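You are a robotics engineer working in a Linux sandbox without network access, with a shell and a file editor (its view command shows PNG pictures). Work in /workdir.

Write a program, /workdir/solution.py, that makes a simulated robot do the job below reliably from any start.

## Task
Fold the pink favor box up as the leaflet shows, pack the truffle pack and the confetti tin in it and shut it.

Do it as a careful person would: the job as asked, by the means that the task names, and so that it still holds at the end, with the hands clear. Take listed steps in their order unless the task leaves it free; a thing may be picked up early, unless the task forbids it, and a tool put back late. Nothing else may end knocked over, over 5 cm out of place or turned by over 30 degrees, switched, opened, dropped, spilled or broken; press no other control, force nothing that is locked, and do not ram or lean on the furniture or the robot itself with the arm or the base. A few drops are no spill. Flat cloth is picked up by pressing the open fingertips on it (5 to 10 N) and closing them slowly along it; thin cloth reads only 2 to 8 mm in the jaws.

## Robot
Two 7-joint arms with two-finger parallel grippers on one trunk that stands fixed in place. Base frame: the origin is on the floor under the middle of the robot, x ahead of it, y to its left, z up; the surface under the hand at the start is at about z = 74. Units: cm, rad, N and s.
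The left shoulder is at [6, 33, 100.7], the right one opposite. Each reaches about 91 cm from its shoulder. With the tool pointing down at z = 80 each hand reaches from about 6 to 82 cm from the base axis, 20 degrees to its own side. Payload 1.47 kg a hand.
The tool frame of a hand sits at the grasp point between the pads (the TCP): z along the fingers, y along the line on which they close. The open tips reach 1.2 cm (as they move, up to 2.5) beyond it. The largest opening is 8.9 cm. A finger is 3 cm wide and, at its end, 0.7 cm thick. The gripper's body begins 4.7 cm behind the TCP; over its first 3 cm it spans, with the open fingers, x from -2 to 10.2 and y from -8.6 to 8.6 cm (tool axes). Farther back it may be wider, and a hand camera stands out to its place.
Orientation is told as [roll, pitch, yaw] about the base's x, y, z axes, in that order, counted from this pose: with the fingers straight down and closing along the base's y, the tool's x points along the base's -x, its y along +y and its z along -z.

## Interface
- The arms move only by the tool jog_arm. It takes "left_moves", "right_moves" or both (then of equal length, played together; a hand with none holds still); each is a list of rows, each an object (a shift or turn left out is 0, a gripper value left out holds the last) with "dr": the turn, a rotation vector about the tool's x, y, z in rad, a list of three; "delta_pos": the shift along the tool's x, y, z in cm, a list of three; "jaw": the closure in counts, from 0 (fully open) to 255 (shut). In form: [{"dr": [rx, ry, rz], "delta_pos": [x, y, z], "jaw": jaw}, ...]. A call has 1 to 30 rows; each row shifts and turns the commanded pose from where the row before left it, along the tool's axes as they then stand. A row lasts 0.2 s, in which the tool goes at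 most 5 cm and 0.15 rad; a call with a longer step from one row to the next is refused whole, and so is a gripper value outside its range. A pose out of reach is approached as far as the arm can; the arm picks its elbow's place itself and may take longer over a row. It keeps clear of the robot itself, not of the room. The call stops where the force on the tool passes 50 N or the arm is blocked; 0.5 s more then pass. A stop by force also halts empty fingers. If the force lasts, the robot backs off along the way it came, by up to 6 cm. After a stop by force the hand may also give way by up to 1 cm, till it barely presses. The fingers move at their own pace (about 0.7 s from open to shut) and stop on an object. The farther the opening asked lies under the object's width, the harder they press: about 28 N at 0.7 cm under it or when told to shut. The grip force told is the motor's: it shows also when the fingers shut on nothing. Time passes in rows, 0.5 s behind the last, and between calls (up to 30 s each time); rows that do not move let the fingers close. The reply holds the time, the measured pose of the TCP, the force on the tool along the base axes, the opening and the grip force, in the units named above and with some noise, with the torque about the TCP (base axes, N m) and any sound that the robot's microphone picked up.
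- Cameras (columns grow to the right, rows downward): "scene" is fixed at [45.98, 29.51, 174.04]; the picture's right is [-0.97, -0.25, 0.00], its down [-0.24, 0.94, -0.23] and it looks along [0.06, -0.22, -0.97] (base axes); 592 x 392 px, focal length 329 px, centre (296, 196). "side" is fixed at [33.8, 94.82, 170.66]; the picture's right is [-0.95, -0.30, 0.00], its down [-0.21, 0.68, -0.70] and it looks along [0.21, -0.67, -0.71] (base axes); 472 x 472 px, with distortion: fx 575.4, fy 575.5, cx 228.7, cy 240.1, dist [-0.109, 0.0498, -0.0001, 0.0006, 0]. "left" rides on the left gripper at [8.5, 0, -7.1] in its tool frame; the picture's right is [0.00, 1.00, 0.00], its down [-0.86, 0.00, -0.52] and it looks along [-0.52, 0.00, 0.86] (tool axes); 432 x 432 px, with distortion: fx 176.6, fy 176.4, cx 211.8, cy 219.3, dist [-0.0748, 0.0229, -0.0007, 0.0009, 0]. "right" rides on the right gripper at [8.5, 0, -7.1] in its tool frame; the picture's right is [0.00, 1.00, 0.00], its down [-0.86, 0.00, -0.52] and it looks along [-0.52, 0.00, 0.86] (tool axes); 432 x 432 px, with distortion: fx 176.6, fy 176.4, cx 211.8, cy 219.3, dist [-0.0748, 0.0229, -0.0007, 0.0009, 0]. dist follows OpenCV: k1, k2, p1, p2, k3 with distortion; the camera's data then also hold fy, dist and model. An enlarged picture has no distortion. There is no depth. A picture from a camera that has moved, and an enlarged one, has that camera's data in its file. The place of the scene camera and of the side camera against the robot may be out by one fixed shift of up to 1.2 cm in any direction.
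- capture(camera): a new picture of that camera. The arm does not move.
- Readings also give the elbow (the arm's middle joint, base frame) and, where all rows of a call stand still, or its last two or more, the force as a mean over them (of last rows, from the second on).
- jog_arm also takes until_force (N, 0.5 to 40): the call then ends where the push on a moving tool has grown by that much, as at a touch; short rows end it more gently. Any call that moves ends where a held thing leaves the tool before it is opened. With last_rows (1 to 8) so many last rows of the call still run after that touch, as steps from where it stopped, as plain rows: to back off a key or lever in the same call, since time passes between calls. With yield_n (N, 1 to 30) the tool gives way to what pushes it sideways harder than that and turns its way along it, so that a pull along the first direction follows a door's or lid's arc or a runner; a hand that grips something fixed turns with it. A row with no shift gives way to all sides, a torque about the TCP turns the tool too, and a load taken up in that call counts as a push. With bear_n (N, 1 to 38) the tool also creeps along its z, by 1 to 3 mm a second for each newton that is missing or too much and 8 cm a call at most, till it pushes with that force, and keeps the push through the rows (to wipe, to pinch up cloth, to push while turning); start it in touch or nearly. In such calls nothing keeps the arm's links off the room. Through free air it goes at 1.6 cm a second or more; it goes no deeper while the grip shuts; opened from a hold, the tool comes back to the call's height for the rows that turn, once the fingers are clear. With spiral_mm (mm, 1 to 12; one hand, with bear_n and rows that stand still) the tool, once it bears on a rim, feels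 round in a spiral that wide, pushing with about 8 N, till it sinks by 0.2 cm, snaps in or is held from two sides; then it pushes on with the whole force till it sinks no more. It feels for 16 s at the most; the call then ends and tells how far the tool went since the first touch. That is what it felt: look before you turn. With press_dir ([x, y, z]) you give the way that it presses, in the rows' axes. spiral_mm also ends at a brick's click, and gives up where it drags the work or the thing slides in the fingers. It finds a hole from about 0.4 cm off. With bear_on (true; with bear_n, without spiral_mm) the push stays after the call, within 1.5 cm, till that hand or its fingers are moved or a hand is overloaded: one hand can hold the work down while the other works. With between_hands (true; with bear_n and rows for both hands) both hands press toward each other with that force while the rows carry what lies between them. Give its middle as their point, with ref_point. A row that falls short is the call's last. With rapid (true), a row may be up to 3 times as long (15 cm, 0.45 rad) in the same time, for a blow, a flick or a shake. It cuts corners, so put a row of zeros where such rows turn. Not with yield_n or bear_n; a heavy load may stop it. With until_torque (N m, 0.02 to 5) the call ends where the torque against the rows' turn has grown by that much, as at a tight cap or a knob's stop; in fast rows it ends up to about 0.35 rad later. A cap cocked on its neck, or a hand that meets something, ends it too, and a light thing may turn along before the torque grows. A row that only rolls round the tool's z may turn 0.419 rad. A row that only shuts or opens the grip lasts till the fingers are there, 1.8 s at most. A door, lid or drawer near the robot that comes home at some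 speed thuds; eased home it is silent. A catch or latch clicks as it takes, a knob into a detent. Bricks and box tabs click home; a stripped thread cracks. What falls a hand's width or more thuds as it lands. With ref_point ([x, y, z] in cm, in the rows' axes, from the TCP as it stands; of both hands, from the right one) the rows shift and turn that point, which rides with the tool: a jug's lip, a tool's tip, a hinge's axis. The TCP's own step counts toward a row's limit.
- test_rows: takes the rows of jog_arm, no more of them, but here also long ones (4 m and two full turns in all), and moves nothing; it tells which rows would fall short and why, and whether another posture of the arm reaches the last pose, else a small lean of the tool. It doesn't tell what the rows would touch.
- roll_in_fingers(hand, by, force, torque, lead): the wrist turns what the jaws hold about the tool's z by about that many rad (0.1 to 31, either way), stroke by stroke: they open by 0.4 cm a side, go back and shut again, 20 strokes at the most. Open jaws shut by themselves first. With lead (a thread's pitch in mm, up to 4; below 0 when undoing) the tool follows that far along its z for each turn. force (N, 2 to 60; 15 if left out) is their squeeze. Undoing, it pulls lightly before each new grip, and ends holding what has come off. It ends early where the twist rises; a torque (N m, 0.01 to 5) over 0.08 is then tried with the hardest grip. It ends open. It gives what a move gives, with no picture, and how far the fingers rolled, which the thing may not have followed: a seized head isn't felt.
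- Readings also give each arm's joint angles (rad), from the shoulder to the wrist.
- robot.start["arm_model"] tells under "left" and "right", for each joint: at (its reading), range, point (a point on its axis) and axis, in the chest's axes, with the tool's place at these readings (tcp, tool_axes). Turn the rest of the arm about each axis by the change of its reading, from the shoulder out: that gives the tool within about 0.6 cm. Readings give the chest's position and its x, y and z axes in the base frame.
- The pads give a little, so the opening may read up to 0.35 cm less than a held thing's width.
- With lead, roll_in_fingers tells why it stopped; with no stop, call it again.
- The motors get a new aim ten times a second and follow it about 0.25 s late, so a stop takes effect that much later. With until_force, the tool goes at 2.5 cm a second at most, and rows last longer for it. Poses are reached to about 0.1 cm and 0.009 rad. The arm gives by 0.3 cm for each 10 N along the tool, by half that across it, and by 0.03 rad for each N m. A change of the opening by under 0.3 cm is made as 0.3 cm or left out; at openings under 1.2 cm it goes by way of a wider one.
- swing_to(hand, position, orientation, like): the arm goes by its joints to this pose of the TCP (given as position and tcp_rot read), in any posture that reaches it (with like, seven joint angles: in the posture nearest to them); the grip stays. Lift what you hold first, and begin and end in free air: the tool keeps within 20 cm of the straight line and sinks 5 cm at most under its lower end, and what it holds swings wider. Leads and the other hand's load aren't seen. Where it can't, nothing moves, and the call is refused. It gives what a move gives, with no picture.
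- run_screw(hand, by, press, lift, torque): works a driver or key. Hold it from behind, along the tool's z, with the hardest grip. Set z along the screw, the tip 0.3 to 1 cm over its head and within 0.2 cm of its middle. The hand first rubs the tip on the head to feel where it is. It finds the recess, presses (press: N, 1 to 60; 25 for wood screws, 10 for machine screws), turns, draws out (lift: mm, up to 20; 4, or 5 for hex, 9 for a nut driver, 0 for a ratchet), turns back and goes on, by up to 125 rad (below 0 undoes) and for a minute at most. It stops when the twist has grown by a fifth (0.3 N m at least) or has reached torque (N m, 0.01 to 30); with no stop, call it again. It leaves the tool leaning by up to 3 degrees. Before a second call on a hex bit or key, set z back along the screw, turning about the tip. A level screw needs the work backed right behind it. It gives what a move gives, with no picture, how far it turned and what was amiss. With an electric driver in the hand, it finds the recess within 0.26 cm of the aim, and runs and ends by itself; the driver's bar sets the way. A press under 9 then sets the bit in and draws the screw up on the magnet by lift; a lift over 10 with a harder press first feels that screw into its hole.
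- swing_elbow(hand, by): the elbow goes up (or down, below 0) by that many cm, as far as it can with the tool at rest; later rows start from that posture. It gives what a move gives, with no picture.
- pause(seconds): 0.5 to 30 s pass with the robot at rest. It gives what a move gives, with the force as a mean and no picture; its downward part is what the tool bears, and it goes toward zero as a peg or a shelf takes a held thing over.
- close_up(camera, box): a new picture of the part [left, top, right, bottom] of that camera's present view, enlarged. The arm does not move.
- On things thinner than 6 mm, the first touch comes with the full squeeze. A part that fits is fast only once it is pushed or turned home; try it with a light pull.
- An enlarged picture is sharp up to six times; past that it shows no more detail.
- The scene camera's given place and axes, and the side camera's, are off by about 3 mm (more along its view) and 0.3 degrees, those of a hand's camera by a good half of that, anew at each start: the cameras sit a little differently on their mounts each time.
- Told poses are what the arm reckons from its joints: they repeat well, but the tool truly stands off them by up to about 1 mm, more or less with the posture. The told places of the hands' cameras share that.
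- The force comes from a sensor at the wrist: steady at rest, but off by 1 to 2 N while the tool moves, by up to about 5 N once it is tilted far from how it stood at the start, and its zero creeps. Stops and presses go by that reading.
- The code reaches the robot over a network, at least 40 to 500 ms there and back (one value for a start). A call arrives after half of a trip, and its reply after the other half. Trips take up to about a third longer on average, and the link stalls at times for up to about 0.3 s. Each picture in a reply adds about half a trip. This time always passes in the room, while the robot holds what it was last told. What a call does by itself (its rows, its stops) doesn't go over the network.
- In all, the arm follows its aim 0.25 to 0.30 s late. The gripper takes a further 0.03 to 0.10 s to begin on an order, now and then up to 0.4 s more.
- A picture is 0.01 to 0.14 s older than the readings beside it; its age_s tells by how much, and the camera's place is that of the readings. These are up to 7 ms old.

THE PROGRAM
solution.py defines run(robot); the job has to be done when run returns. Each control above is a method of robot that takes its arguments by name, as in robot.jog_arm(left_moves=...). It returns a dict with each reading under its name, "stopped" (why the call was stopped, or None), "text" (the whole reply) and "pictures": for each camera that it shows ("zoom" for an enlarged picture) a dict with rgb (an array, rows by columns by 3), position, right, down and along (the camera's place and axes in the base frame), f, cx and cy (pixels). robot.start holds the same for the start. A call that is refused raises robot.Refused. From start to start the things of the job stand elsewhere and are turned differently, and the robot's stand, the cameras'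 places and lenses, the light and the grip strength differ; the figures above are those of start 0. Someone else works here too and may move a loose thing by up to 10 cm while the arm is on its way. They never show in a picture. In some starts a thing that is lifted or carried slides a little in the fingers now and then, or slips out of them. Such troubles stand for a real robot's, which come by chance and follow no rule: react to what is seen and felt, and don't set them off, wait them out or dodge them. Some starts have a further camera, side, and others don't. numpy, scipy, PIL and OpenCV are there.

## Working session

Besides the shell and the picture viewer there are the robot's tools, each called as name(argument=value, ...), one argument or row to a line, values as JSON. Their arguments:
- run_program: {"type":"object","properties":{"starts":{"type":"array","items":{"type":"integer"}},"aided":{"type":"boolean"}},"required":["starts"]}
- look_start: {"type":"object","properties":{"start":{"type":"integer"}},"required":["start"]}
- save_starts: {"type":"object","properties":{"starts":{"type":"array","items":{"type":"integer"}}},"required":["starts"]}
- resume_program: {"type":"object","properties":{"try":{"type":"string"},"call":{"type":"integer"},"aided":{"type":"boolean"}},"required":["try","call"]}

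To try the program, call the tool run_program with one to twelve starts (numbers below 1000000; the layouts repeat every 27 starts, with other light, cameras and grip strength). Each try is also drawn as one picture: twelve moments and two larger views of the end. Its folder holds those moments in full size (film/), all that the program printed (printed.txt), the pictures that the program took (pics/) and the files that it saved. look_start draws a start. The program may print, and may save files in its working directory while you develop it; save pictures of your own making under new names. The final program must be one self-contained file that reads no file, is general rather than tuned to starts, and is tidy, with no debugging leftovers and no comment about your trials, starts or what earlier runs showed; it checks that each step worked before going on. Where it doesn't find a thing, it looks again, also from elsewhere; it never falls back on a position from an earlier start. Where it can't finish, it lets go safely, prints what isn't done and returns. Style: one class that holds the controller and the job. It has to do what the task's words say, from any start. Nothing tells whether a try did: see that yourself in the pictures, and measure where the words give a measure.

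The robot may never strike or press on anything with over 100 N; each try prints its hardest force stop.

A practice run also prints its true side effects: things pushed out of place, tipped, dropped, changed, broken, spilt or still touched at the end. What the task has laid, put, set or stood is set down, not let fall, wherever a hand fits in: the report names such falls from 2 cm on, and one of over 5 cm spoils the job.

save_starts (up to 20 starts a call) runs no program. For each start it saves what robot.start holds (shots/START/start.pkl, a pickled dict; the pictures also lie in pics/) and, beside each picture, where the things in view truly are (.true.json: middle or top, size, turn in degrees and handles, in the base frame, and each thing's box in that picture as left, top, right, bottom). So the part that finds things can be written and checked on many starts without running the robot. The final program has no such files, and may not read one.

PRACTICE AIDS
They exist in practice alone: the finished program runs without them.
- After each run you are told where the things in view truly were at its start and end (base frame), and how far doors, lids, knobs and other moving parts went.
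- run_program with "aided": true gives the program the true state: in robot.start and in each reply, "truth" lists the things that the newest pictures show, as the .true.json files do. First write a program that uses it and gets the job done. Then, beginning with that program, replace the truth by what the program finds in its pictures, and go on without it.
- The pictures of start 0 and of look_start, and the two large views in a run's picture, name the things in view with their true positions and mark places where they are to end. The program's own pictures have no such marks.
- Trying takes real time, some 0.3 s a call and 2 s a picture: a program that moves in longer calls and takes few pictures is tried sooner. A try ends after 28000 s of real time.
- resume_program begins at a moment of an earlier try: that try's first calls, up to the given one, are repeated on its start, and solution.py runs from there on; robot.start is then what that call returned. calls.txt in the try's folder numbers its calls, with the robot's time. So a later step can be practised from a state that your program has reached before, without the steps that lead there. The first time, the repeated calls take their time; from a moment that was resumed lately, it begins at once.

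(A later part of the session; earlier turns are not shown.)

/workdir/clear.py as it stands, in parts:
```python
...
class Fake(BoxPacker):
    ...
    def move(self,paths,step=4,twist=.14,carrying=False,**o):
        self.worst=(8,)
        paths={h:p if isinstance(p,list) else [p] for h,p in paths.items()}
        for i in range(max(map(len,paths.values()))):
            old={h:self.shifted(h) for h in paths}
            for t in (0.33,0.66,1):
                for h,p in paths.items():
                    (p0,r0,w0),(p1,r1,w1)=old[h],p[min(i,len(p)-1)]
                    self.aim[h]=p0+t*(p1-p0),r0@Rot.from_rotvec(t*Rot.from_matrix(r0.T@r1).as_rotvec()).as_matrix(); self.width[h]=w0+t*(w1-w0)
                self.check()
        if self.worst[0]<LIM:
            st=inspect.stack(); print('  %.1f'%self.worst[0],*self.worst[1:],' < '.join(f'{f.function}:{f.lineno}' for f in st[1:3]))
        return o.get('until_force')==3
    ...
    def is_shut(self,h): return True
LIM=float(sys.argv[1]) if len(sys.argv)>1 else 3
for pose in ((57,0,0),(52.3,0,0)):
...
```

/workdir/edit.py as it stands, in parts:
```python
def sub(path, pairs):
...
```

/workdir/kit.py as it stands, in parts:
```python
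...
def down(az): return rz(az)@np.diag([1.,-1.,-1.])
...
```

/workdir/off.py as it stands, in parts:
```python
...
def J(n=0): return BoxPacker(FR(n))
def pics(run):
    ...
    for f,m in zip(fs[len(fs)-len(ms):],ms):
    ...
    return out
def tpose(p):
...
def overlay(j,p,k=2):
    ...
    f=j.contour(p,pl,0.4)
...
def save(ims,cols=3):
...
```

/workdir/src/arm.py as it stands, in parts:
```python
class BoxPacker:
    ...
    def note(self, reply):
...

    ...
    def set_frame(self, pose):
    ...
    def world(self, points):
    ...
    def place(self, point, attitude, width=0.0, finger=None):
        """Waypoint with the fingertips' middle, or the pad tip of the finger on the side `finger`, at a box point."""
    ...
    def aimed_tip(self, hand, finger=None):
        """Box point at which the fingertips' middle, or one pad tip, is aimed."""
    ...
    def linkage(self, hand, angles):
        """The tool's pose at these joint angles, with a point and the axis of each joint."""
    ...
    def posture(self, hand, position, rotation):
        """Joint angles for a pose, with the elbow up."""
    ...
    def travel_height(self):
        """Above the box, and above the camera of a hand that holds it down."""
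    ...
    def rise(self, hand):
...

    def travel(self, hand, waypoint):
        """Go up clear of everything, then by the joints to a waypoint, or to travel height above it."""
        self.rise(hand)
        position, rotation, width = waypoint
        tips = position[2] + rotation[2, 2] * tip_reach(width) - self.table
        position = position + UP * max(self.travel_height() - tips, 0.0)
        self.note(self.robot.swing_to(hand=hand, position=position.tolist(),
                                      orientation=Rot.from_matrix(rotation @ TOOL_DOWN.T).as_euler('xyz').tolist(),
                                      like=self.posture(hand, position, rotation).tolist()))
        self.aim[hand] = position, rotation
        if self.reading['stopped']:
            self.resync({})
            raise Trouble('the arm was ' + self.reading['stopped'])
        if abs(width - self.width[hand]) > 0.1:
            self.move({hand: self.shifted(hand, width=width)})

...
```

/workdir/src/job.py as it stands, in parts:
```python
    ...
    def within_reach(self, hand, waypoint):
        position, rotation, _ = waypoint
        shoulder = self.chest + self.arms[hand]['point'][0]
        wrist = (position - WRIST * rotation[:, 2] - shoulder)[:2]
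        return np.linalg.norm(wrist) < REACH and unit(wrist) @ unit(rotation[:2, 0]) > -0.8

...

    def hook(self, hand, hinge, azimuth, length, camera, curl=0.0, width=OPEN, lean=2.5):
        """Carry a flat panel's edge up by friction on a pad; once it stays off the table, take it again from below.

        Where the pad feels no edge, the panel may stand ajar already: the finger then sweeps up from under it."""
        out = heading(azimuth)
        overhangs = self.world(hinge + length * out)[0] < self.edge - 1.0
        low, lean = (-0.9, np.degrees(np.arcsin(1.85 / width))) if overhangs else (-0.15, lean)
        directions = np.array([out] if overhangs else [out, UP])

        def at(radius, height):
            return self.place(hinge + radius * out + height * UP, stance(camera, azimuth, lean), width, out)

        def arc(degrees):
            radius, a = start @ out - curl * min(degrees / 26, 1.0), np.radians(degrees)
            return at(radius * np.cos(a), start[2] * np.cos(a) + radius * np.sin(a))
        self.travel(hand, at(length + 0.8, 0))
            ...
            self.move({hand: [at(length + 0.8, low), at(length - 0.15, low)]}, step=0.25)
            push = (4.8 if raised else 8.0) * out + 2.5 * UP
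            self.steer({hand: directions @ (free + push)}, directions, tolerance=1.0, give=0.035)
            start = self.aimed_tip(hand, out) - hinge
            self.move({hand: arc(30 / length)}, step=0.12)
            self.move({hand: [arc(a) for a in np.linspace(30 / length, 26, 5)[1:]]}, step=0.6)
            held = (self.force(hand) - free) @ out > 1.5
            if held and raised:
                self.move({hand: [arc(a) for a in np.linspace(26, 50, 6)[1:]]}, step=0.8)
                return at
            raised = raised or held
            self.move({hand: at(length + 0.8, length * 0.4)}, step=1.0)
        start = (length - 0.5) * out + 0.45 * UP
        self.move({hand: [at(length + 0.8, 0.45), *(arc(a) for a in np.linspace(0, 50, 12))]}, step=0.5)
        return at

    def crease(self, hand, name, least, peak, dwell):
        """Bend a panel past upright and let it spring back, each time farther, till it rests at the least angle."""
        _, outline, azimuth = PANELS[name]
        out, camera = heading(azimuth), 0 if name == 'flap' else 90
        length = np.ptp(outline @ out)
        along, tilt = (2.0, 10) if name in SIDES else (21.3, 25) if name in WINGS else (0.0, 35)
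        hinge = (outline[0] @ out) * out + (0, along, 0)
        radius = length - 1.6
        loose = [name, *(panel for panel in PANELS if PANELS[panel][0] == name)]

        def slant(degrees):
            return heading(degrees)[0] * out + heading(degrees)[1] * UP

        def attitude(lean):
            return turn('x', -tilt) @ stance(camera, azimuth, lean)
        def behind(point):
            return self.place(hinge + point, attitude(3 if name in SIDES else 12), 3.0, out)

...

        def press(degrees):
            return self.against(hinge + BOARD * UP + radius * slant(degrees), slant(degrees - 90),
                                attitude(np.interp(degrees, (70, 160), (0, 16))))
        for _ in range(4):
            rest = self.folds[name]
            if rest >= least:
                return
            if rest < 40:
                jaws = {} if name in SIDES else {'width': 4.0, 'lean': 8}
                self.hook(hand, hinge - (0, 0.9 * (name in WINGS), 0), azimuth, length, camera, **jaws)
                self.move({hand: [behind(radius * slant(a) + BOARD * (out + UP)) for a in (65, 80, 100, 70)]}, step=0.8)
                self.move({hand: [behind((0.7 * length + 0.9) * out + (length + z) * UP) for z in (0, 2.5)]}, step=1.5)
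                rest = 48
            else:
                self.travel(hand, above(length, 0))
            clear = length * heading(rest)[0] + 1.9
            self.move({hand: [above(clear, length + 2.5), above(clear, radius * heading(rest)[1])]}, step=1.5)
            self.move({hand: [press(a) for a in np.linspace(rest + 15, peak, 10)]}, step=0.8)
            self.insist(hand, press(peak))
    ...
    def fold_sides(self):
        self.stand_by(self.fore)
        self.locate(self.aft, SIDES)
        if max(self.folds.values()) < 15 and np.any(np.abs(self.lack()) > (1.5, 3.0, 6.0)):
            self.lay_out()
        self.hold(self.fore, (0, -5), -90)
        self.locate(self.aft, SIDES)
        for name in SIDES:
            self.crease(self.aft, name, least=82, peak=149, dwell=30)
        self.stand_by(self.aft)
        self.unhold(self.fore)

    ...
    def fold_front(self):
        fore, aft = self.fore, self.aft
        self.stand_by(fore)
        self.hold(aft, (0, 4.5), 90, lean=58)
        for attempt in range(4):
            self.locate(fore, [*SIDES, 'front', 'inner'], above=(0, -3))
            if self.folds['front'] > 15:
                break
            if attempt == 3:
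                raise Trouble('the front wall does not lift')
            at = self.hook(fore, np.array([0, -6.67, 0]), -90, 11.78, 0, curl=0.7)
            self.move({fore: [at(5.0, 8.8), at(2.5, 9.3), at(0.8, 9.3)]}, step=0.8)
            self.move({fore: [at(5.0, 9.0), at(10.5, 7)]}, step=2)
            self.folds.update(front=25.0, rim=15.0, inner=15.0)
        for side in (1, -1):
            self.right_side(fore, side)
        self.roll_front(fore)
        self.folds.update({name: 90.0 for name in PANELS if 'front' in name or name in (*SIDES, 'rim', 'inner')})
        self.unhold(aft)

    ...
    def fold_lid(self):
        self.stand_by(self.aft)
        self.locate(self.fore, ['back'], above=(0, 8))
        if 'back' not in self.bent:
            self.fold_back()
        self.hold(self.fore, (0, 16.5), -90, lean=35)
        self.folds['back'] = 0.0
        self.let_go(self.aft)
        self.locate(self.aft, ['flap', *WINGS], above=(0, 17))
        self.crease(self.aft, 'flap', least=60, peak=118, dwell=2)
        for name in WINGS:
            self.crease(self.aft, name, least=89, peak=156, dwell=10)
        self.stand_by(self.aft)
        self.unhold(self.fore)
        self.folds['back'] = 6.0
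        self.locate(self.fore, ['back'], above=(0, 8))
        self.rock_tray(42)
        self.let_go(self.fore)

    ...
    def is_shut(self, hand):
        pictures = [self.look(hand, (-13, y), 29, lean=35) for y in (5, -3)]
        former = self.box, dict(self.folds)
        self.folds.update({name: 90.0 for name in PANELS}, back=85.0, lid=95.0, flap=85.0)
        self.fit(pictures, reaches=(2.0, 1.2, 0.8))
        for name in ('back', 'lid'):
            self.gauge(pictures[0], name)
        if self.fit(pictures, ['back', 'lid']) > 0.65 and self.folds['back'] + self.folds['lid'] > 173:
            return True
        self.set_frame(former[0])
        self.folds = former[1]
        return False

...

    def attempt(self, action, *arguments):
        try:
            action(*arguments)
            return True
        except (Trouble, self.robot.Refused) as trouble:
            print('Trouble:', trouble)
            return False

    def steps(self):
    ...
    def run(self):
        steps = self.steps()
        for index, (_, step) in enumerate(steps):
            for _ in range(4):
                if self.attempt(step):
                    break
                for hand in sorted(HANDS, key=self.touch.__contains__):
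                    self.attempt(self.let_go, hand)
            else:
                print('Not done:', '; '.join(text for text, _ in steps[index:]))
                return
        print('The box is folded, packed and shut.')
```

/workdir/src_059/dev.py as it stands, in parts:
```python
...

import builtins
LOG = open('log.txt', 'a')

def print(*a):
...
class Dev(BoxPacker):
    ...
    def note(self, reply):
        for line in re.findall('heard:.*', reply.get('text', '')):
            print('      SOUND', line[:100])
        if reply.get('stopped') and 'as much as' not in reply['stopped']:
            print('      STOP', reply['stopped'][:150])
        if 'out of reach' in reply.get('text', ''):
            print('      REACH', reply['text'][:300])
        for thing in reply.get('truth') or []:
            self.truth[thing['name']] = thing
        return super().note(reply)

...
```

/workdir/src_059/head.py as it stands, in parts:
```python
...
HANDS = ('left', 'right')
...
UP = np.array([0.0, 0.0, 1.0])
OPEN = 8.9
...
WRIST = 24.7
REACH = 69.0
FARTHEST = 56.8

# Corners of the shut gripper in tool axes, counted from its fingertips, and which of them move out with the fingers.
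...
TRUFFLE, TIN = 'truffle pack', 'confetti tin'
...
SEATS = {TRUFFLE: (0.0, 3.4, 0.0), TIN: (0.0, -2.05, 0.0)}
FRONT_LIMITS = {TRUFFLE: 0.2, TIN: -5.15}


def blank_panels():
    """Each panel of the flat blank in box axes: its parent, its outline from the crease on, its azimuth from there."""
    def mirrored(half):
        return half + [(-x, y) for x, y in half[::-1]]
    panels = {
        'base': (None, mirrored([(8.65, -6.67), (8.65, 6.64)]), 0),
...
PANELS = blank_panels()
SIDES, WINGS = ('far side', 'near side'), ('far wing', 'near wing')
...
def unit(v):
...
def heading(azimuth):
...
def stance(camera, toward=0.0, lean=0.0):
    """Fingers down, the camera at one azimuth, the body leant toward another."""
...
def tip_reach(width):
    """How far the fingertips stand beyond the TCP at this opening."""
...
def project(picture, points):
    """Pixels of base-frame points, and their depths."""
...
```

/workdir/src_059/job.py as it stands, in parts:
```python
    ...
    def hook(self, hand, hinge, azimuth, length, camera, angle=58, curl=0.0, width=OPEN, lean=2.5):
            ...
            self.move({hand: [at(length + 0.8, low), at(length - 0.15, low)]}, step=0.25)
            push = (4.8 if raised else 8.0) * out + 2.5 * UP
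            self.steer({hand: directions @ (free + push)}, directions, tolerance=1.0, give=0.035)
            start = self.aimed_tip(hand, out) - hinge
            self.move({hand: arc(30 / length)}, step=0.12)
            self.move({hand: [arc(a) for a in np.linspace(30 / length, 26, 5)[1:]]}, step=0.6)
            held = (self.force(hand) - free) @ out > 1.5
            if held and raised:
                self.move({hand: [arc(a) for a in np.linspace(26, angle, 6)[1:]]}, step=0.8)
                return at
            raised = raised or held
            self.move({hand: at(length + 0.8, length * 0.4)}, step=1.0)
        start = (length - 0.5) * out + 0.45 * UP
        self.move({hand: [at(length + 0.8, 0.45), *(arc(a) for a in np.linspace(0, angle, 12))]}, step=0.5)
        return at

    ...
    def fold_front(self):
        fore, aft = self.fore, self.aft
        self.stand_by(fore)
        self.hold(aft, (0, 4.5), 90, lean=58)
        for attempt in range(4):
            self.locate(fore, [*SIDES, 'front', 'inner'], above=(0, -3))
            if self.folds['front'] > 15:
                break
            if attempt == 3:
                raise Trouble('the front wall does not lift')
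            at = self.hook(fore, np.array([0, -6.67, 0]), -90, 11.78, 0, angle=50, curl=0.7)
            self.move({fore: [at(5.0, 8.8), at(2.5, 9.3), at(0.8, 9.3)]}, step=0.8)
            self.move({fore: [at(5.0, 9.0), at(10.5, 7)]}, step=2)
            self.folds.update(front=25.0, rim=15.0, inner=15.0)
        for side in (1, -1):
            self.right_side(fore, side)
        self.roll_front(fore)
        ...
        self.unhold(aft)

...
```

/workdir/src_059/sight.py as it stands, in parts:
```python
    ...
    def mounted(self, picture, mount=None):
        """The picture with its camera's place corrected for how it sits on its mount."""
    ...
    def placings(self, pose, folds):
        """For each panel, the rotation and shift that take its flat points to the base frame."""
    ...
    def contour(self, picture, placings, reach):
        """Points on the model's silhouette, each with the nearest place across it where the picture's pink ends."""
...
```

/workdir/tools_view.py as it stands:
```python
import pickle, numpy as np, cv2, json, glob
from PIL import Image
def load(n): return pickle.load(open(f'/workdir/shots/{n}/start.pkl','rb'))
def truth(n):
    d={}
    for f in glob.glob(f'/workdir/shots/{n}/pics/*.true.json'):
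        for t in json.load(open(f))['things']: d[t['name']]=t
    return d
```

View /workdir/runs/060_start13/film.png

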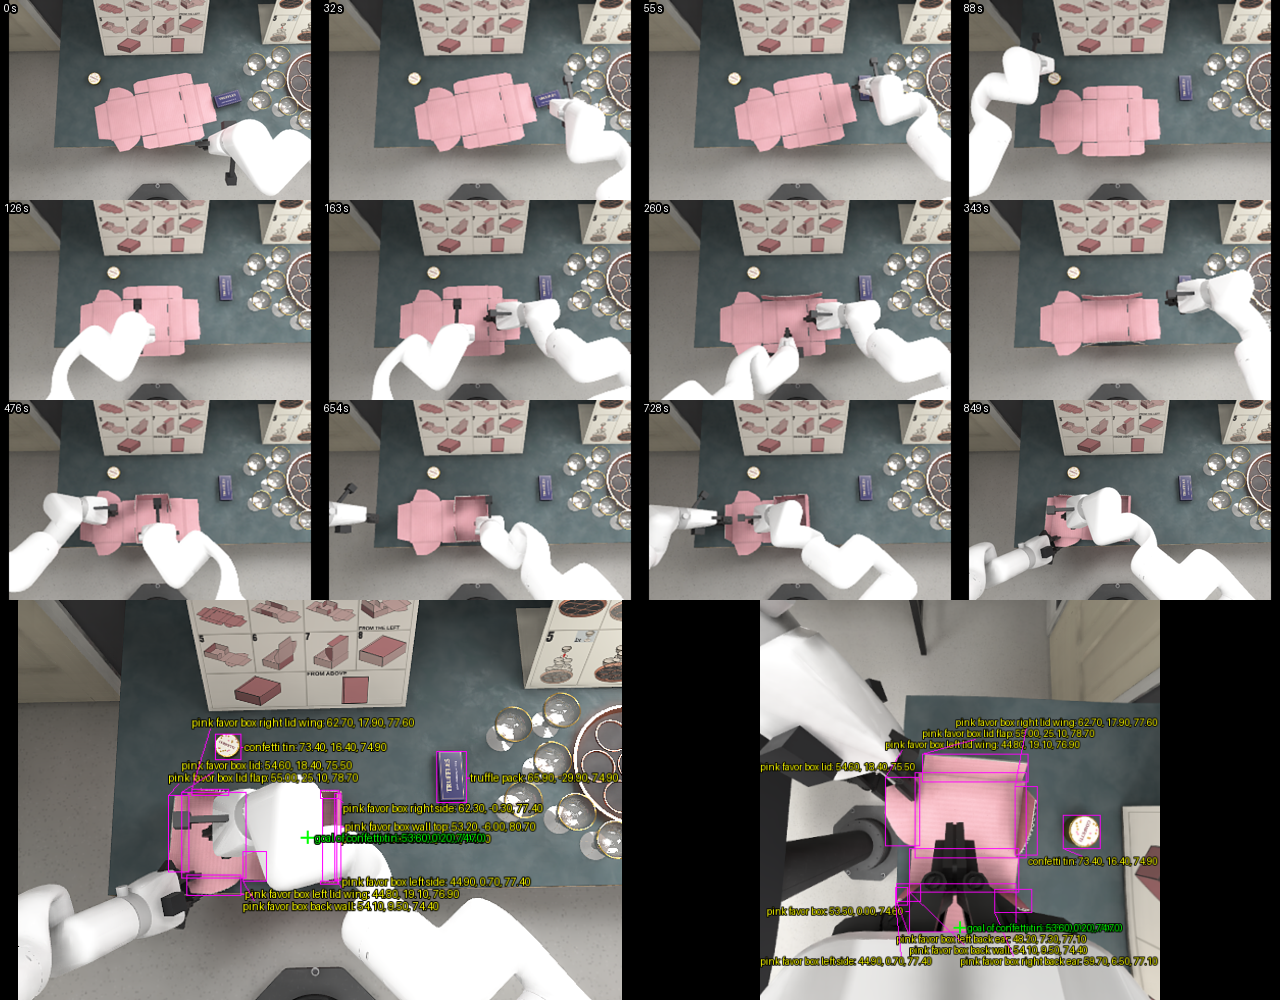

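```bash
cd /workdir && cat > sing.py <<'EOF'
import sys,re
s=open('clear.py').read()
s=s[:s.index("LIM=float")]
exec(s)
LIM=-1
rec={}
class F2(Fake):
    def check(self):
        st=inspect.stack()
        key=' < '.join(f'{f.function}:{f.lineno}' for f in st[2:5] if f.function!='<module>')
        if st[1].function=='travel': return
        for h in HANDS:
            if getattr(self,'last',{}).get(h) is self.aim[h]: continue
            self.last={**getattr(self,'last',{}),h:self.aim[h]}
            q=self.posture(h,*self.aim[h]); e=np.linalg.norm(self.linkage(h,q)[0]-self.aim[h][0])
            if abs(q[5])<Q6 or e>0.2 or abs(q[6])>2.9 or q[3]<0.55:
                k=(key,h[0],int(np.sign(self.aimed_tip(h)[0])))
                if k not in rec or abs(q[5])<abs(rec[k][0][5]): rec[k]=(q,e,self.aimed_tip(h))
Q6=float(sys.argv[1])
for x,y,edge in eval(sys.argv[2]):
    rec.clear()
    j=F2(R); j.edge=edge; j.set_frame((x,y,0)); j.clicks=2
    for t,s in j.steps():
        if t.startswith(('lay','pack')): continue
        s()
    print('=====',x,y)
    for k,(q,e,t) in rec.items(): print(k[1],k[0],q.round(2),'%.1f'%e,t.round(1))
EOF
time python3 sing.py 0.55 "[(52.3,0,42.5),(56.8,-3,47.5)]" | cut -c1-170
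```

```text
===== 52.3 0
l hook:947 < crease:996 < fold_sides:1022 [ 0.66  0.29  0.07  2.37 -0.46  0.36  2.72] 0.0 [-10.8   2.    1.7]
l hook:949 < crease:996 < fold_sides:1022 [ 0.67  0.34  0.05  2.36 -0.51  0.32  2.77] 0.0 [-10.8   2.    0. ]
l hook:953 < crease:996 < fold_sides:1022 [ 0.66  0.35  0.05  2.34 -0.49  0.33  2.73] 0.0 [-9.9  2.   0.2]
l hook:954 < crease:996 < fold_sides:1022 [ 0.66  0.34  0.05  2.34 -0.48  0.34  2.72] 0.0 [-9.9  2.   0.7]
l hook:960 < crease:996 < fold_sides:1022 [ 0.65  0.28  0.07  2.34 -0.42  0.39  2.67] 0.0 [-9.8  2.   2.8]
l hook:962 < crease:996 < fold_sides:1022 [ 0.67  0.3   0.06  2.37 -0.47  0.35  2.73] 0.0 [-10.8   2.    1.4]
l crease:997 < fold_sides:1022 [0.58 0.23 0.1  2.33 0.   0.43 2.25] 0.0 [-8.5  2.   4.2]
l crease:998 < fold_sides:1022 [0.57 0.19 0.11 2.35 0.19 0.45 2.08] 0.0 [-9.8  2.   4.7]
l crease:1003 < fold_sides:1022 [0.61 0.17 0.13 2.45 0.27 0.43 2.07] 0.0 [-14.4   2.    3.1]
l crease:1004 < fold_sides:1022 [ 0.59  0.31  0.06  2.35 -0.18  0.18  2.42] 0.0 [-5.8  0.8  2.5]
l crease:1007 < fold_sides:1022 [ 0.58  0.3   0.08  2.35 -0.13  0.2   2.37] 0.0 [-6.   0.9  2.8]
r hook:949 < fold_front:1109 [0.34 0.44 0.02 2.15 0.06 0.54 0.31] 0.0 [  0.  -14.8   0. ]
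r hook:953 < fold_front:1109 [0.35 0.44 0.03 2.14 0.06 0.54 0.33] 0.0 [  0.  -13.8   0.2]
r rock_tray:1137 < fold_back:1152 < fold_lid:1168 [ 0.54  0.34 -0.01  2.25 -0.62  0.29  1.11] 0.0 [ 0.  -6.3  2.9]
r rock_tray:1139 < fold_back:1152 < fold_lid:1168 [ 0.54  0.35 -0.01  2.25 -0.62  0.29  1.11] 0.0 [ 0.  -6.3  2.9]
r rock_tray:1142 < fold_back:1152 < fold_lid:1168 [ 0.54  0.35 -0.01  2.25 -0.62  0.29  1.11] 0.0 [ 0.  -6.3  2.9]
r let_go:1275 < fold_back:1162 < fold_lid:1168 [ 0.54  0.3   0.    2.27 -0.59  0.32  1.08] 0.0 [-0.6 -6.3  4.5]
r rise:355 < let_go:1276 < fold_back:1162 [ 0.53  0.11  0.06  2.29 -0.43  0.49  0.94] 0.0 [-1.7 -6.3 11.4]
r hold:915 < fold_lid:1169 [ 0.52  0.55  0.19  1.79  0.77  0.54 -1.52] 0.0 [ 0. 14.  9.]
r hold:916 < fold_lid:1169 [ 0.53  0.73  0.24  1.71  0.79  0.43 -1.57] 0.0 [ 0.  16.5  2.3]
r hold:919 < fold_lid:1169 [ 0.52  0.8   0.26  1.69  0.82  0.39 -1.62] 0.0 [ 0.  16.5 -0.5]
l hook:949 < crease:996 < fold_lid:1173 [ 0.11  0.34 -0.03  2.26  0.29  0.54 -0.17] 0.0 [ 0.  27.4  0.1]
l hook:953 < crease:996 < fold_lid:1173 [ 0.11  0.34 -0.03  2.26  0.29  0.55 -0.17] 0.0 [ 0.  27.4  0.3]
l hook:947 < crease:996 < fold_lid:1175 [ 0.17 -0.3   0.1   2.91 -1.01  0.11  2.83] 0.0 [-12.1  20.4   7.6]
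l hook:949 < crease:996 < fold_lid:1175 [-1.28 -0.4   1.65  2.95 -0.58 -0.35  2.64] 0.0 [-12.1  20.4   1.2]
l hook:953 < crease:996 < fold_lid:1175 [-1.41 -0.48  1.74  2.89 -0.74 -0.4   2.79] 0.0 [-11.1  20.4   0.5]
l hook:954 < crease:996 < fold_lid:1175 [-1.24 -0.33  1.6   2.92 -0.5  -0.28  2.52] 0.0 [-10.7  20.4   2.2]
l hook:960 < crease:996 < fold_lid:1175 [-0.95 -0.29  1.4   2.99 -0.29 -0.23  2.37] 0.0 [-12.1  20.4   2.9]
l hook:962 < crease:996 < fold_lid:1175 [-0.91 -0.25  1.29  2.9  -0.33 -0.15  2.33] 0.0 [-9.2 20.4  4.6]
l crease:997 < fold_lid:1175 [ 0.52 -0.02  0.01  2.8   1.01 -0.09  1.1 ] 0.0 [-8.9 20.7  4.2]
l crease:998 < fold_lid:1175 [ 0.24 -0.03 -0.03  2.69  1.16  0.4   0.76] 0.0 [-9.  21.4  4.1]
l crease:1003 < fold_lid:1175 [ 0.23 -0.22 -0.06  2.76  0.83  0.53  1.06] 0.0 [-11.8  21.4   7.6]
l crease:1004 < fold_lid:1175 [0.28 0.13 0.   2.57 1.42 0.33 0.56] 0.0 [-5.7 19.8  2.2]
l crease:1007 < fold_lid:1175 [0.27 0.11 0.   2.57 1.35 0.34 0.62] 0.0 [-5.9 19.8  2.5]
r unhold:925 < fold_lid:1177 [ 0.52  0.8   0.26  1.69  0.82  0.39 -1.62] 0.0 [ 0.  16.5 -0.4]
r unhold:926 < fold_lid:1177 [ 0.52  0.79  0.26  1.69  0.81  0.39 -1.61] 0.0 [ 0.  16.5 -0. ]
r rise:355 < unhold:927 < fold_lid:1177 [ 0.54  0.67  0.23  1.72  0.76  0.47 -1.52] 0.0 [ 0.  16.5  5.2]
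r rock_tray:1137 < fold_lid:1180 [ 0.54  0.34 -0.01  2.25 -0.62  0.29  1.11] 0.0 [ 0.  -6.3  2.9]
r rock_tray:1139 < fold_lid:1180 [ 0.54  0.35 -0.01  2.25 -0.62  0.29  1.11] 0.0 [ 0.  -6.3  2.9]
r rock_tray:1142 < fold_lid:1180 [ 0.54  0.35 -0.01  2.25 -0.62  0.29  1.11] 0.0 [ 0.  -6.3  2.9]
r let_go:1275 < fold_lid:1181 [ 0.54  0.3   0.    2.27 -0.59  0.32  1.08] 0.0 [-0.6 -6.3  4.5]
r rise:355 < let_go:1276 < fold_lid:1181 [ 0.53  0.14  0.05  2.3  -0.46  0.45  0.97] 0.0 [-1.7 -6.3 10. ]
===== 56.8 -3
l hook:947 < crease:996 < fold_sides:1022 [0.49 1.21 0.02 0.37 0.   1.59 2.07] 0.0 [10.8  2.  13.1]
l hook:947 < crease:996 < fold_sides:1022 [ 0.67  0.42  0.05  2.17 -0.4   0.43  2.64] 0.0 [-10.8   2.    1.7]
l hook:949 < crease:996 < fold_sides:1022 [ 0.68  0.46  0.04  2.16 -0.42  0.39  2.67] 0.0 [-10.8   2.    0. ]
l hook:953 < crease:996 < fold_sides:1022 [ 0.67  0.47  0.04  2.14 -0.4   0.4   2.64] 0.0 [-9.9  2.   0.2]
l hook:954 < crease:996 < fold_sides:1022 [ 0.67  0.46  0.04  2.14 -0.4   0.41  2.63] 0.0 [-9.9  2.   0.7]
l hook:960 < crease:996 < fold_sides:1022 [ 0.66  0.41  0.06  2.14 -0.37  0.46  2.6 ] 0.0 [-9.8  2.   2.8]
l hook:962 < crease:996 < fold_sides:1022 [ 0.67  0.43  0.05  2.17 -0.4   0.42  2.65] 0.0 [-10.8   2.    1.4]
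l crease:997 < fold_sides:1022 [ 0.58  0.37  0.09  2.11 -0.02  0.5   2.25] 0.0 [-8.5  2.   4.2]
l crease:998 < fold_sides:1022 [0.56 0.34 0.11 2.15 0.14 0.52 2.11] 0.0 [-9.8  2.   4.7]
l crease:1003 < fold_sides:1022 [0.59 0.3  0.12 2.25 0.2  0.49 2.1 ] 0.0 [-14.4   2.    3.1]
l crease:1004 < fold_sides:1022 [ 0.6   0.44  0.06  2.14 -0.15  0.26  2.38] 0.0 [-5.8  0.8  2.5]
l crease:1007 < fold_sides:1022 [ 0.59  0.43  0.07  2.14 -0.11  0.29  2.34] 0.0 [-6.   0.9  2.8]
r rock_tray:1137 < fold_back:1152 < fold_lid:1168 [ 0.48  0.4  -0.04  2.18 -0.5   0.28  0.91] 0.0 [ 0.  -6.3  2.9]
r rock_tray:1139 < fold_back:1152 < fold_lid:1168 [ 0.48  0.4  -0.04  2.18 -0.5   0.28  0.91] 0.0 [ 0.  -6.3  2.9]
r rock_tray:1142 < fold_back:1152 < fold_lid:1168 [ 0.48  0.4  -0.04  2.18 -0.5   0.28  0.91] 0.0 [ 0.  -6.3  2.9]
r let_go:1275 < fold_back:1162 < fold_lid:1168 [ 0.47  0.35 -0.02  2.2  -0.48  0.31  0.9 ] 0.0 [-0.6 -6.3  4.5]
r rise:355 < let_go:1276 < fold_back:1162 [ 0.46  0.17  0.03  2.22 -0.37  0.47  0.79] 0.0 [-1.7 -6.3 11.4]
r hold:916 < fold_lid:1169 [ 0.46  0.78  0.22  1.62  0.75  0.52 -1.6 ] 0.0 [ 0.  16.5  2.3]
r hold:919 < fold_lid:1169 [ 0.45  0.84  0.23  1.6   0.77  0.48 -1.64] 0.0 [ 0.  16.5 -0.5]
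l hook:947 < crease:996 < fold_lid:1175 [ 0.23  0.1   0.06  2.6  -1.69  0.14  3.05] 0.0 [-12.1  20.4   2.5]
l hook:949 < crease:996 < fold_lid:1175 [ 0.88  0.25 -0.13  2.68  1.11 -0.33  1.19] 0.0 [-12.1  20.4   1.2]
l hook:953 < crease:996 < fold_lid:1175 [ 0.84  0.29 -0.13  2.67  1.01 -0.33  1.26] 0.0 [-11.1  20.4   0.5]
l hook:954 < crease:996 < fold_lid:1175 [ 0.19  0.14  0.09  2.55 -1.69  0.14  3.05] 0.0 [-10.7  20.4   2.2]
l hook:960 < crease:996 < fold_lid:1175 [ 0.25  0.08  0.03  2.61 -1.65  0.14  3.05] 0.0 [-12.1  20.4   2.9]
l hook:962 < crease:996 < fold_lid:1175 [ 0.31  0.08 -0.04  2.57 -1.42  0.12  3.05] 0.0 [-9.4 20.4  4.5]
l crease:997 < fold_lid:1175 [ 0.36  0.09 -0.02  2.71 -0.04 -0.07  1.97] 0.0 [-8.9 20.7  4.2]
l crease:998 < fold_lid:1175 [0.26 0.1  0.01 2.53 1.13 0.39 0.85] 0.0 [-9.  21.4  4.1]
l crease:1003 < fold_lid:1175 [ 0.26 -0.06 -0.03  2.6   0.86  0.51  1.09] 0.0 [-11.8  21.4   7.6]
l crease:1004 < fold_lid:1175 [0.29 0.25 0.03 2.41 1.33 0.31 0.69] 0.0 [-5.7 19.8  2.2]
l crease:1007 < fold_lid:1175 [0.28 0.23 0.03 2.42 1.27 0.33 0.75] 0.0 [-5.9 19.8  2.5]
r unhold:925 < fold_lid:1177 [ 0.45  0.84  0.23  1.6   0.77  0.48 -1.64] 0.0 [ 0.  16.5 -0.4]
r unhold:926 < fold_lid:1177 [ 0.46  0.83  0.23  1.6   0.76  0.49 -1.63] 0.0 [ 0.  16.5 -0. ]
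r rock_tray:1137 < fold_lid:1180 [ 0.48  0.4  -0.04  2.18 -0.5   0.28  0.91] 0.0 [ 0.  -6.3  2.9]
r rock_tray:1139 < fold_lid:1180 [ 0.48  0.4  -0.04  2.18 -0.5   0.28  0.91] 0.0 [ 0.  -6.3  2.9]
r rock_tray:1142 < fold_lid:1180 [ 0.48  0.4  -0.04  2.18 -0.5   0.28  0.91] 0.0 [ 0.  -6.3  2.9]
r let_go:1275 < fold_lid:1181 [ 0.47  0.35 -0.02  2.2  -0.48  0.31  0.9 ] 0.0 [-0.6 -6.3  4.5]
r rise:355 < let_go:1276 < fold_lid:1181 [ 0.46  0.2   0.02  2.22 -0.39  0.44  0.81] 0.0 [-1.7 -6.3 10. ]
real	1m10.033s
user	1m9.463s
sys	0m0.322s
```

```bash
cd /workdir && cat > t1.py <<'EOF'
from off import *
P=pics('060_start17'); ims=[]
for i in (16,17):
    j=st(P[i]); j.folds={k:0. for k in PANELS}; j.folds['near side']=50; ims.append(overlay(j,P[i],1.5))
P=pics('060_start4')
for i in (62,63):
    j=st(P[i]); j.set_frame(tpose(P[i])); j.folds={k:90. for k in PANELS}; j.folds.update(back=87.8,lid=92); ims.append(overlay(j,P[i],1.5))
save(ims,2)
j=st(P[62]); j.look=lambda *a,it=iter((P[62],P[63])),**k: next(it)
f=j.fit
def fit(*a,**k):
    r=f(*a,**k); print('fit',r,j.box,j.folds['back'],j.folds['lid']); return r
j.fit=fit
g=j.gauge
def gauge(p,n): g(p,n); print('gauge',n,j.folds[n])
j.gauge=gauge
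print(j.is_shut('left'),tpose(P[62]))
EOF
python3 t1.py
```

```text
fit 0.7427785419532325 [57.1  -0.21  1.92] 85.0 95.0
gauge back 84
gauge lid 90
fit 0.7127222982216143 [56.86 -0.29  1.38] 83.4893265689493 88.82405884634728
False [57.1  0.   2. ]
```

View /workdir/tmp/a.png

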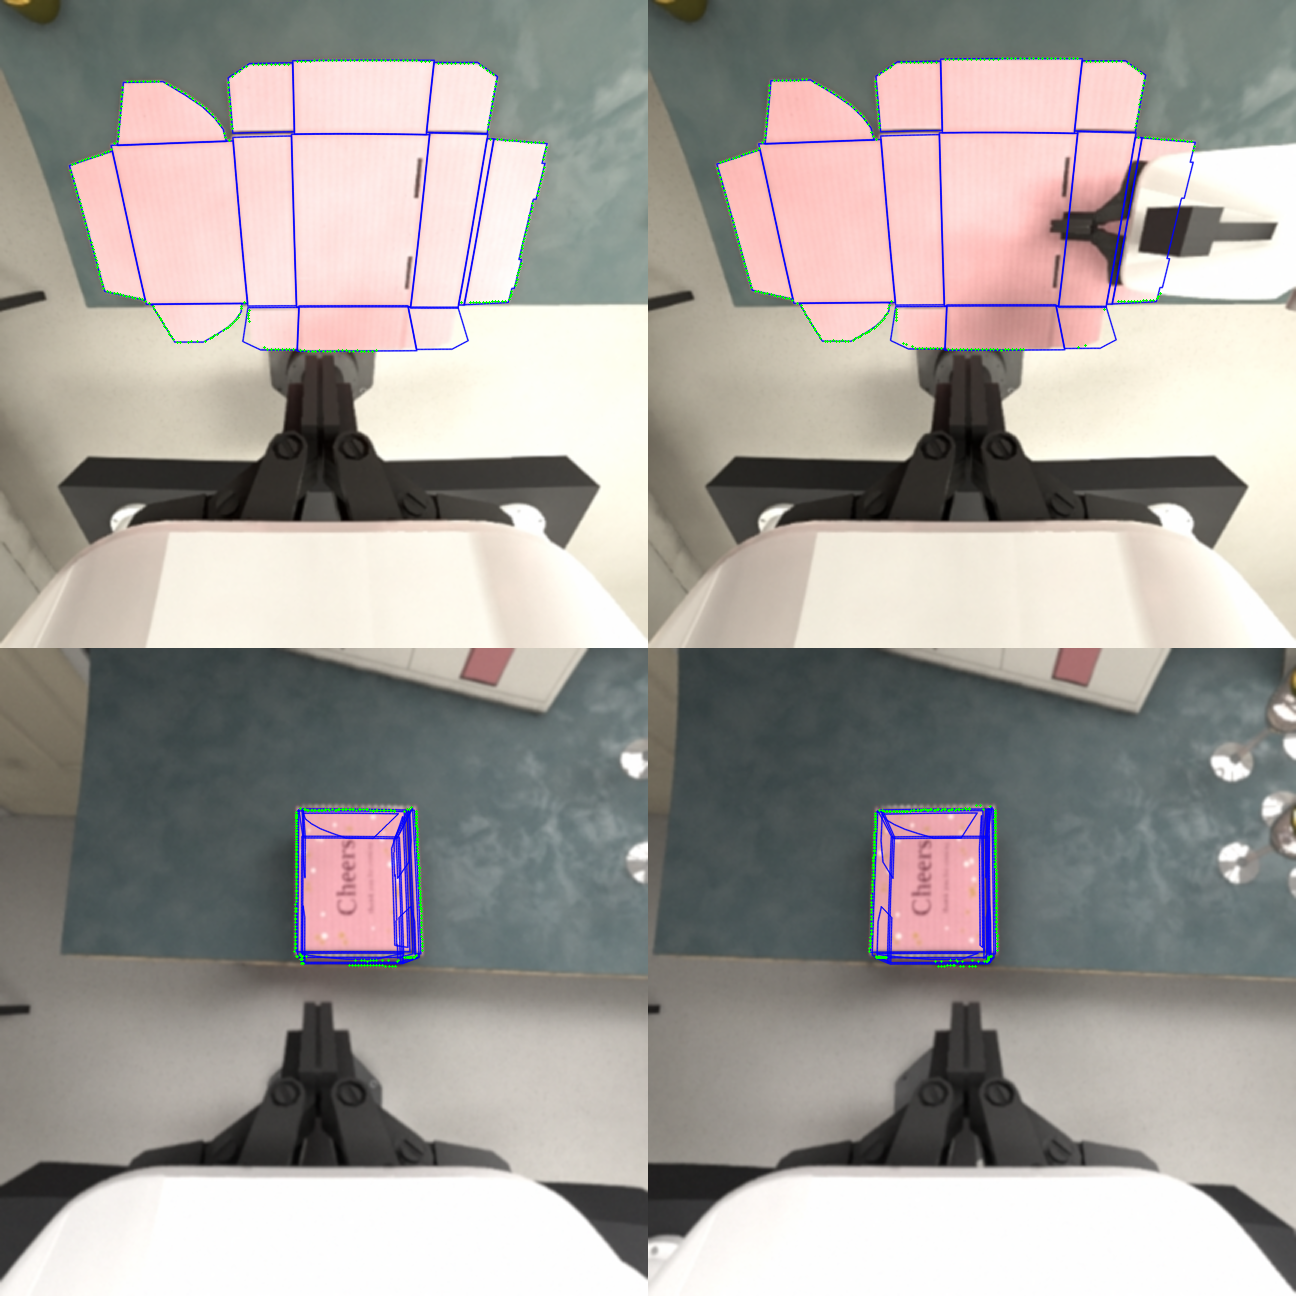

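```bash
cd /workdir && grep -H "shut?" runs/0[56]*/log.txt | cut -c1-150; cat > t2.py <<'EOF'
from off import *
for run in ('052_start20','053_start0','053_start6','053_start9','053_start21','053_start12','060_start4','060_start8','060_start1','060_start2'):
    P=pics(run); out=[]
    for i in range(8,14):
        p=P[i]; j=st(P[15]); j.set_frame(tpose(p)); j.folds={k:0. for k in PANELS}; j.fit([p])
        pl=j.placings(j.box,j.folds); f=j.contour(p,pl,0.6)
        if not f: continue
        pts=np.array([pl[n][0]@q+pl[n][1] for n,q in zip(f['names'],f['flat'])])
        d=((f['seen']-project(j.mounted(p),pts)[0])*f['normal']).sum(1)
        out.append((p['camera'][0],round(float(np.median(d)),2),round(float(np.median(d*f['size'])),2)))
    print(run,out)
EOF
python3 t2.py
```

```text
runs/055_start0/log.txt:1137s shut? True 0.71 B=91 L=87: bw=44 lbe=85 ld=26 rbe=85 err [ 0.07 -0.32 -0.74] tilt 0
runs/055_start0/log.txt:1199s shut? True 0.88 B=83 L=92: bw=88 lbe=90 ld=88 lf=91 rbe=90 err [ 0.13 -0.21  0.1 ] tilt 0
runs/058_start4/log.txt:1611s shut? True 0.83 B=83 L=92: bw=88 lbe=90 ld=92 lf=88 rbe=90 err [ 0.01 -0.4  -0.21] tilt 0
runs/060_start1/log.txt:1240s shut? True 0.75 B=83 L=96: bw=88 lbe=90 ld=92 lf=88 rbe=90 err [ 0.03 -0.2  -0.43] tilt 0
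runs/060_start2/log.txt:1241s shut? True 0.74 B=83 L=96: bw=88 lbe=90 ld=92 lf=88 rbe=90 err [ 0.08 -0.33 -0.34] tilt 0
runs/060_start4/log.txt:1238s shut? False 0.71 B=50 L=45: bw=88 lbe=90 ld=92 lf=88 rbe=90 err [ 0.06 -0.39  0.2 ] tilt 0
runs/060_start4/log.txt:1296s shut? False 0.73 B=50 L=45:  err [ 0.06  1.88 -0.27] tilt 0
runs/060_start4/log.txt:1356s shut? False 0.71 B=50 L=45:  err [-0.03 -0.23 -0.17] tilt 0
runs/060_start4/log.txt:1417s shut? False 0.73 B=50 L=45:  err [ 0.14  0.85 -1.52] tilt 0
runs/060_start8/log.txt:1108s shut? True 0.86 B=84 L=91: bw=88 lbe=90 llw=99 ld=92 lf=88 rbe=90 err [ 0.01 -0.28  0.35] tilt 0
052_start20 [('l', 0.05, 0.01), ('l', 0.18, 0.03), ('l', -0.24, -0.03), ('r', -0.12, -0.02), ('r', 0.05, 0.01), ('r', -0.23, -0.03)]
053_start0 [('l', -0.02, -0.0), ('l', 0.13, 0.02), ('l', -0.16, -0.02), ('r', -0.03, -0.01), ('r', 0.17, 0.03), ('r', -0.06, -0.01)]
053_start6 [('r', -0.12, -0.02), ('l', -0.01, -0.0), ('l', 0.17, 0.02), ('l', -0.18, -0.03), ('r', -0.01, -0.0), ('r', 0.02, 0.0)]
053_start9 [('r', 0.09, 0.01), ('l', 0.09, 0.01), ('l', 0.08, 0.01), ('l', 0.15, 0.02), ('l', -0.04, -0.01), ('r', -0.03, -0.01)]
053_start21 [('l', 0.31, 0.05), ('l', 0.23, 0.02), ('l', 0.33, 0.06), ('l', 0.33, 0.05), ('l', 0.57, 0.1), ('r', -0.07, -0.01)]
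053_start12 [('l', -0.05, -0.01), ('l', -0.03, -0.0), ('l', -0.2, -0.03), ('r', -0.02, -0.0), ('r', 0.09, 0.01), ('r', -0.16, -0.02)]
060_start4 [('l', -0.03, -0.01), ('l', 0.06, 0.01), ('l', -0.21, -0.03), ('r', -0.02, -0.0), ('r', 0.17, 0.03), ('r', -0.08, -0.01)]
060_start8 [('l', 0.04, 0.01), ('l', 0.13, 0.02), ('l', -0.18, -0.03), ('r', -0.08, -0.01), ('r', 0.07, 0.01), ('r', -0.19, -0.03)]
060_start1 [('l', 0.07, 0.01), ('l', 0.06, 0.01), ('l', 0.07, 0.01), ('l', 0.12, 0.02), ('l', -0.1, -0.01), ('r', -0.18, -0.03)]
060_start2 [('l', 0.09, 0.01), ('l', 0.04, 0.01), ('l', 0.06, 0.01), ('l', 0.11, 0.02), ('l', -0.06, -0.01), ('r', 0.08, 0.01)]
```

```bash
cd /workdir && python3 - <<'EOF'
from edit import sub
sub('src/head.py', [("""REACH = 69.0
""","""REACH = 69.0
SPAN = 71.0
"""),
("""FRONT_LIMITS = {TRUFFLE: 0.2, TIN: -5.15}
""","""FRONT_LIMITS = {TRUFFLE: 0.2, TIN: -5.15}

# Panels that have to stay up by themselves: the least angle at rest, the angle and seconds that they are first bent
# for, where along Y the hand works, and how far it tilts from the other hand and leans outward.
CREASES = {'far side': (82, 149, 30, 2.0, 10, 16), 'near side': (82, 149, 30, 2.0, 0, 11),
           'far wing': (89, 158, 10, 21.3, 25, 16), 'near wing': (89, 158, 10, 21.3, 30, 9),
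           'flap': (60, 118, 2, 0.0, 35, 16)}
""")])
sub('src/job.py', [
(("    def hook(self", "        directions = np.array("),
'''    def hook(self, hand, hinge, azimuth, length, camera, angle, curl=0.0, narrow=False):
        """Carry a flat panel's edge up by friction on a pad; once it stays off the table, take it again from below.

        Where the pad feels no edge, the panel may stand ajar already: the finger then sweeps up from under it."""
        out = heading(azimuth)
        overhangs = self.world(hinge + length * out)[0] < self.edge - 1.0
        low, width, lean = (-0.9, OPEN, 12) if overhangs else (-0.15, 4.0, 8) if narrow else (-0.15, OPEN, 2.5)
'''),
("np.linspace(26, 50, 6)","np.linspace(26, angle, 6)"),
("np.linspace(0, 50, 12)","np.linspace(0, angle, 12)"),
("11.78, 0, curl=0.7)","11.78, 0, angle=50, curl=0.7)"),
("def crease(self, hand, name, least, peak, dwell):","def crease(self, hand, name):"),
("""        along, tilt = (2.0, 10) if name in SIDES else (21.3, 25) if name in WINGS else (0.0, 35)
""","""        least, peak, dwell, along, tilt, outward = CREASES[name]
"""),
("attitude(3 if name in SIDES else 12), 3.0, out)","attitude(3 if name in SIDES else min(outward, 12)), 3.0, out)"),
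("(70, 160), (0, 16))","(70, 160), (0, outward))"),
("if rest < 40:","if rest < 55:"),
("""                jaws = {} if name in SIDES else {'width': 4.0, 'lean': 8}
                self.hook(hand, hinge - (0, 0.9 * (name in WINGS), 0), azimuth, length, camera, **jaws)
""","""                self.hook(hand, hinge - (0, 0.9 * (name in WINGS), 0), azimuth, length, camera, 42, narrow=name not in SIDES)
"""),
("for a in (65, 80, 100, 70)]","for a in (60, 80, 100, 70)]"),
("self.crease(self.aft, name, least=82, peak=149, dwell=30)","self.crease(self.aft, name)"),
("""        self.crease(self.aft, 'flap', least=60, peak=118, dwell=2)
        for name in WINGS:
            self.crease(self.aft, name, least=89, peak=156, dwell=10)
""","""        for name in ('flap', *WINGS):
            self.crease(self.aft, name)
"""),
("> 0.65 and self.folds['back'] + self.folds['lid'] > 173","> 0.55 and self.folds['back'] + self.folds['lid'] > 168"),
("""    def attempt(self, action""",'''    def escape(self, hand):
        """Where rows get an arm no farther, take it up by its joints with the fingers straight down."""
        camera = self.aim[hand][1][:, 0] @ self.axes
        self.swing(hand, self.place(self.aimed_tip(hand), stance(np.degrees(np.arctan2(camera[1], camera[0])))))

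    def attempt(self, action'''),
("""                    self.attempt(self.let_go, hand)
""","""                    if not self.attempt(self.let_go, hand):
                        self.attempt(self.escape, hand)
"""),
])
sub('src/arm.py', [
(("    def travel(self, hand", "        self.note(self.robot.swing_to("),
'''    def wrist(self, hand, position, rotation):
        """From the shoulder to the wrist."""
        return position - WRIST * rotation[:, 2] - self.chest - self.arms[hand]['point'][0]

    def travel(self, hand, waypoint):
        self.rise(hand)
        self.swing(hand, waypoint)

    def swing(self, hand, waypoint):
        """Go by the joints to a waypoint, or to travel height above it, or as near there as the arm's span allows."""
        position, rotation, width = waypoint
        tips = position[2] + rotation[2, 2] * tip_reach(width) - self.table
        position = position + UP * max(self.travel_height() - tips, 0.0)
        wrist = self.wrist(hand, position, rotation)
        level = wrist * (1, 1, 0)
        position = position - unit(level) * max(np.linalg.norm(level) - np.sqrt(SPAN ** 2 - wrist[2] ** 2), 0.0)
'''),
])
sub('src/job.py', [("""        position, rotation, _ = waypoint
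        shoulder = self.chest + self.arms[hand]['point'][0]
        wrist = (position - WRIST * rotation[:, 2] - shoulder)[:2]
""","""        position, rotation, _ = waypoint
        wrist = self.wrist(hand, position, rotation)[:2]
""")])
sub('src/dev.py', [("""        for thing in reply.get('truth') or []:""","""        if 'left_joint angles' in reply:
            import inspect
            st = [f.function for f in inspect.stack(0)[1:7] if f.function not in ('note', 'move', 'go', 'attempt', 'run')]
            JOINTS.write(f"{reply['time_s']} {'<'.join(st)} {json.dumps([reply[h + '_joint angles'] for h in HANDS] + [np.round(reply[h + '_contact_force'], 1).tolist() for h in HANDS], separators=(',', ':'))}\\n"); JOINTS.flush()
        for thing in reply.get('truth') or []:"""),
("import builtins\n","import builtins, json\nJOINTS = open('joints.txt', 'a')\n")])
EOF
sed -n '/def hook/,/def at(/p;/def swing/,/def stand_by/p' src/job.py src/arm.py | head -60; python3 clear.py 2.2 2>&1 | cut -c1-150 | awk '!s[$0]++' | head -40; cat > t3.py <<'EOF'
from off import *
j=J()
for x in (64,66,68,70,71,72,73):
  for z in (0,19):
    w=(np.array([6+x*0.88,33-x*0.475,74+z+2.]),stance(90)); q=j.posture('left',*w); print(x,z,np.linalg.norm(j.wrist('left',*w)).round(1),q[3].round(2),np.linalg.norm(j.linkage('left',q)[0]-w[0]).round(2))
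EOF
python3 t3.py
```

```text
    def hook(self, hand, hinge, azimuth, length, camera, angle, curl=0.0, narrow=False):
        """Carry a flat panel's edge up by friction on a pad; once it stays off the table, take it again from below.

        Where the pad feels no edge, the panel may stand ajar already: the finger then sweeps up from under it."""
        out = heading(azimuth)
        overhangs = self.world(hinge + length * out)[0] < self.edge - 1.0
        low, width, lean = (-0.9, OPEN, 12) if overhangs else (-0.15, 4.0, 8) if narrow else (-0.15, OPEN, 2.5)
        directions = np.array([out] if overhangs else [out, UP])

        def at(radius, height):
    def swing(self, hand, waypoint):
        """Go by the joints to a waypoint, or to travel height above it, or as near there as the arm's span allows."""
        position, rotation, width = waypoint
        tips = position[2] + rotation[2, 2] * tip_reach(width) - self.table
        position = position + UP * max(self.travel_height() - tips, 0.0)
        wrist = self.wrist(hand, position, rotation)
        level = wrist * (1, 1, 0)
        position = position - unit(level) * max(np.linalg.norm(level) - np.sqrt(SPAN ** 2 - wrist[2] ** 2), 0.0)
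        self.note(self.robot.swing_to(hand=hand, position=position.tolist(),
                                      orientation=Rot.from_matrix(rotation @ TOOL_DOWN.T).as_euler('xyz').tolist(),
                                      like=self.posture(hand, position, rotation).tolist()))
        self.aim[hand] = position, rotation
        if self.reading['stopped']:
            self.resync({})
            raise Trouble('the arm was ' + self.reading['stopped'])
        if abs(width - self.width[hand]) > 0.1:
            self.move({hand: self.shifted(hand, width=width)})

    def stand_by(self, hand):
===== (57, 0, 0)
the sides
the ears
the front wall
  1.5 fore finger aft camera [ 0.  -3.   9.5] [ 0.   4.5 -0.5] fold_front:1125 < <module>:75
its tabs
the back wall, wings and flap
  2.0 fore camera aft body [ 0.  16.5 -0.5] [ 0.  25.9  3.5] hook:978 < crease:1011
  1.7 fore camera aft body [ 0.  16.5 -0.5] [ 6.9 19.8  3.5] crease:1019 < fold_lid:1189
  1.7 fore camera aft body [ 0.  16.5 -0.5] [ 7.1 19.8  3.6] crease:1022 < fold_lid:1189
  2.0 fore camera aft body [ 0.  16.5 -0.5] [-6.9 19.9  3.7] crease:1019 < fold_lid:1189
  2.0 fore camera aft body [ 0.  16.5 -0.5] [-7.1 19.9  3.8] crease:1022 < fold_lid:1189
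shutting
===== (52.3, 0, 0)
  0.1 fore camera aft finger [ 0.  16.5 -0.5] [-9.5 20.4  7.6] hook:963 < crease:1011
  1.9 fore finger aft finger [ 0.  16.5 -0.5] [-8.6 20.4  0. ] hook:965 < crease:1011
  2.0 fore finger aft finger [ 0.  16.5 -0.5] [-8.6 20.4  0.2] hook:969 < crease:1011
  1.6 fore camera aft finger [ 0.  16.5 -0.5] [-8.1 20.4  2.2] hook:970 < crease:1011
  1.2 fore camera aft finger [ 0.  16.5 -0.5] [-9.5 20.4  2.9] hook:976 < crease:1011
  1.5 fore camera aft finger [ 0.  16.5 -0.5] [-9.5 20.4  2.5] hook:963 < crease:1011
  0.2 fore camera aft finger [ 0.  16.5 -0.5] [-7.3 20.4  4. ] hook:978 < crease:1011
  1.5 fore camera aft finger [ 0.  16.5 -0.5] [-7.5 20.8  3.6] crease:1012 < fold_lid:1189
64 0 64.0 1.44 0.0
64 19 66.8 1.22 0.0
66 0 66.0 1.31 0.0
66 19 68.7 1.06 0.0
68 0 68.0 1.15 0.0
68 19 70.6 0.84 0.0
70 0 70.0 0.96 0.0
70 19 72.5 0.44 0.33
71 0 71.0 0.83 0.0
71 19 73.5 0.23 1.48
72 0 72.0 0.65 0.0
72 19 74.5 0.13 2.69
73 0 73.0 0.38 0.5
73 19 75.4 0.67 3.62
```

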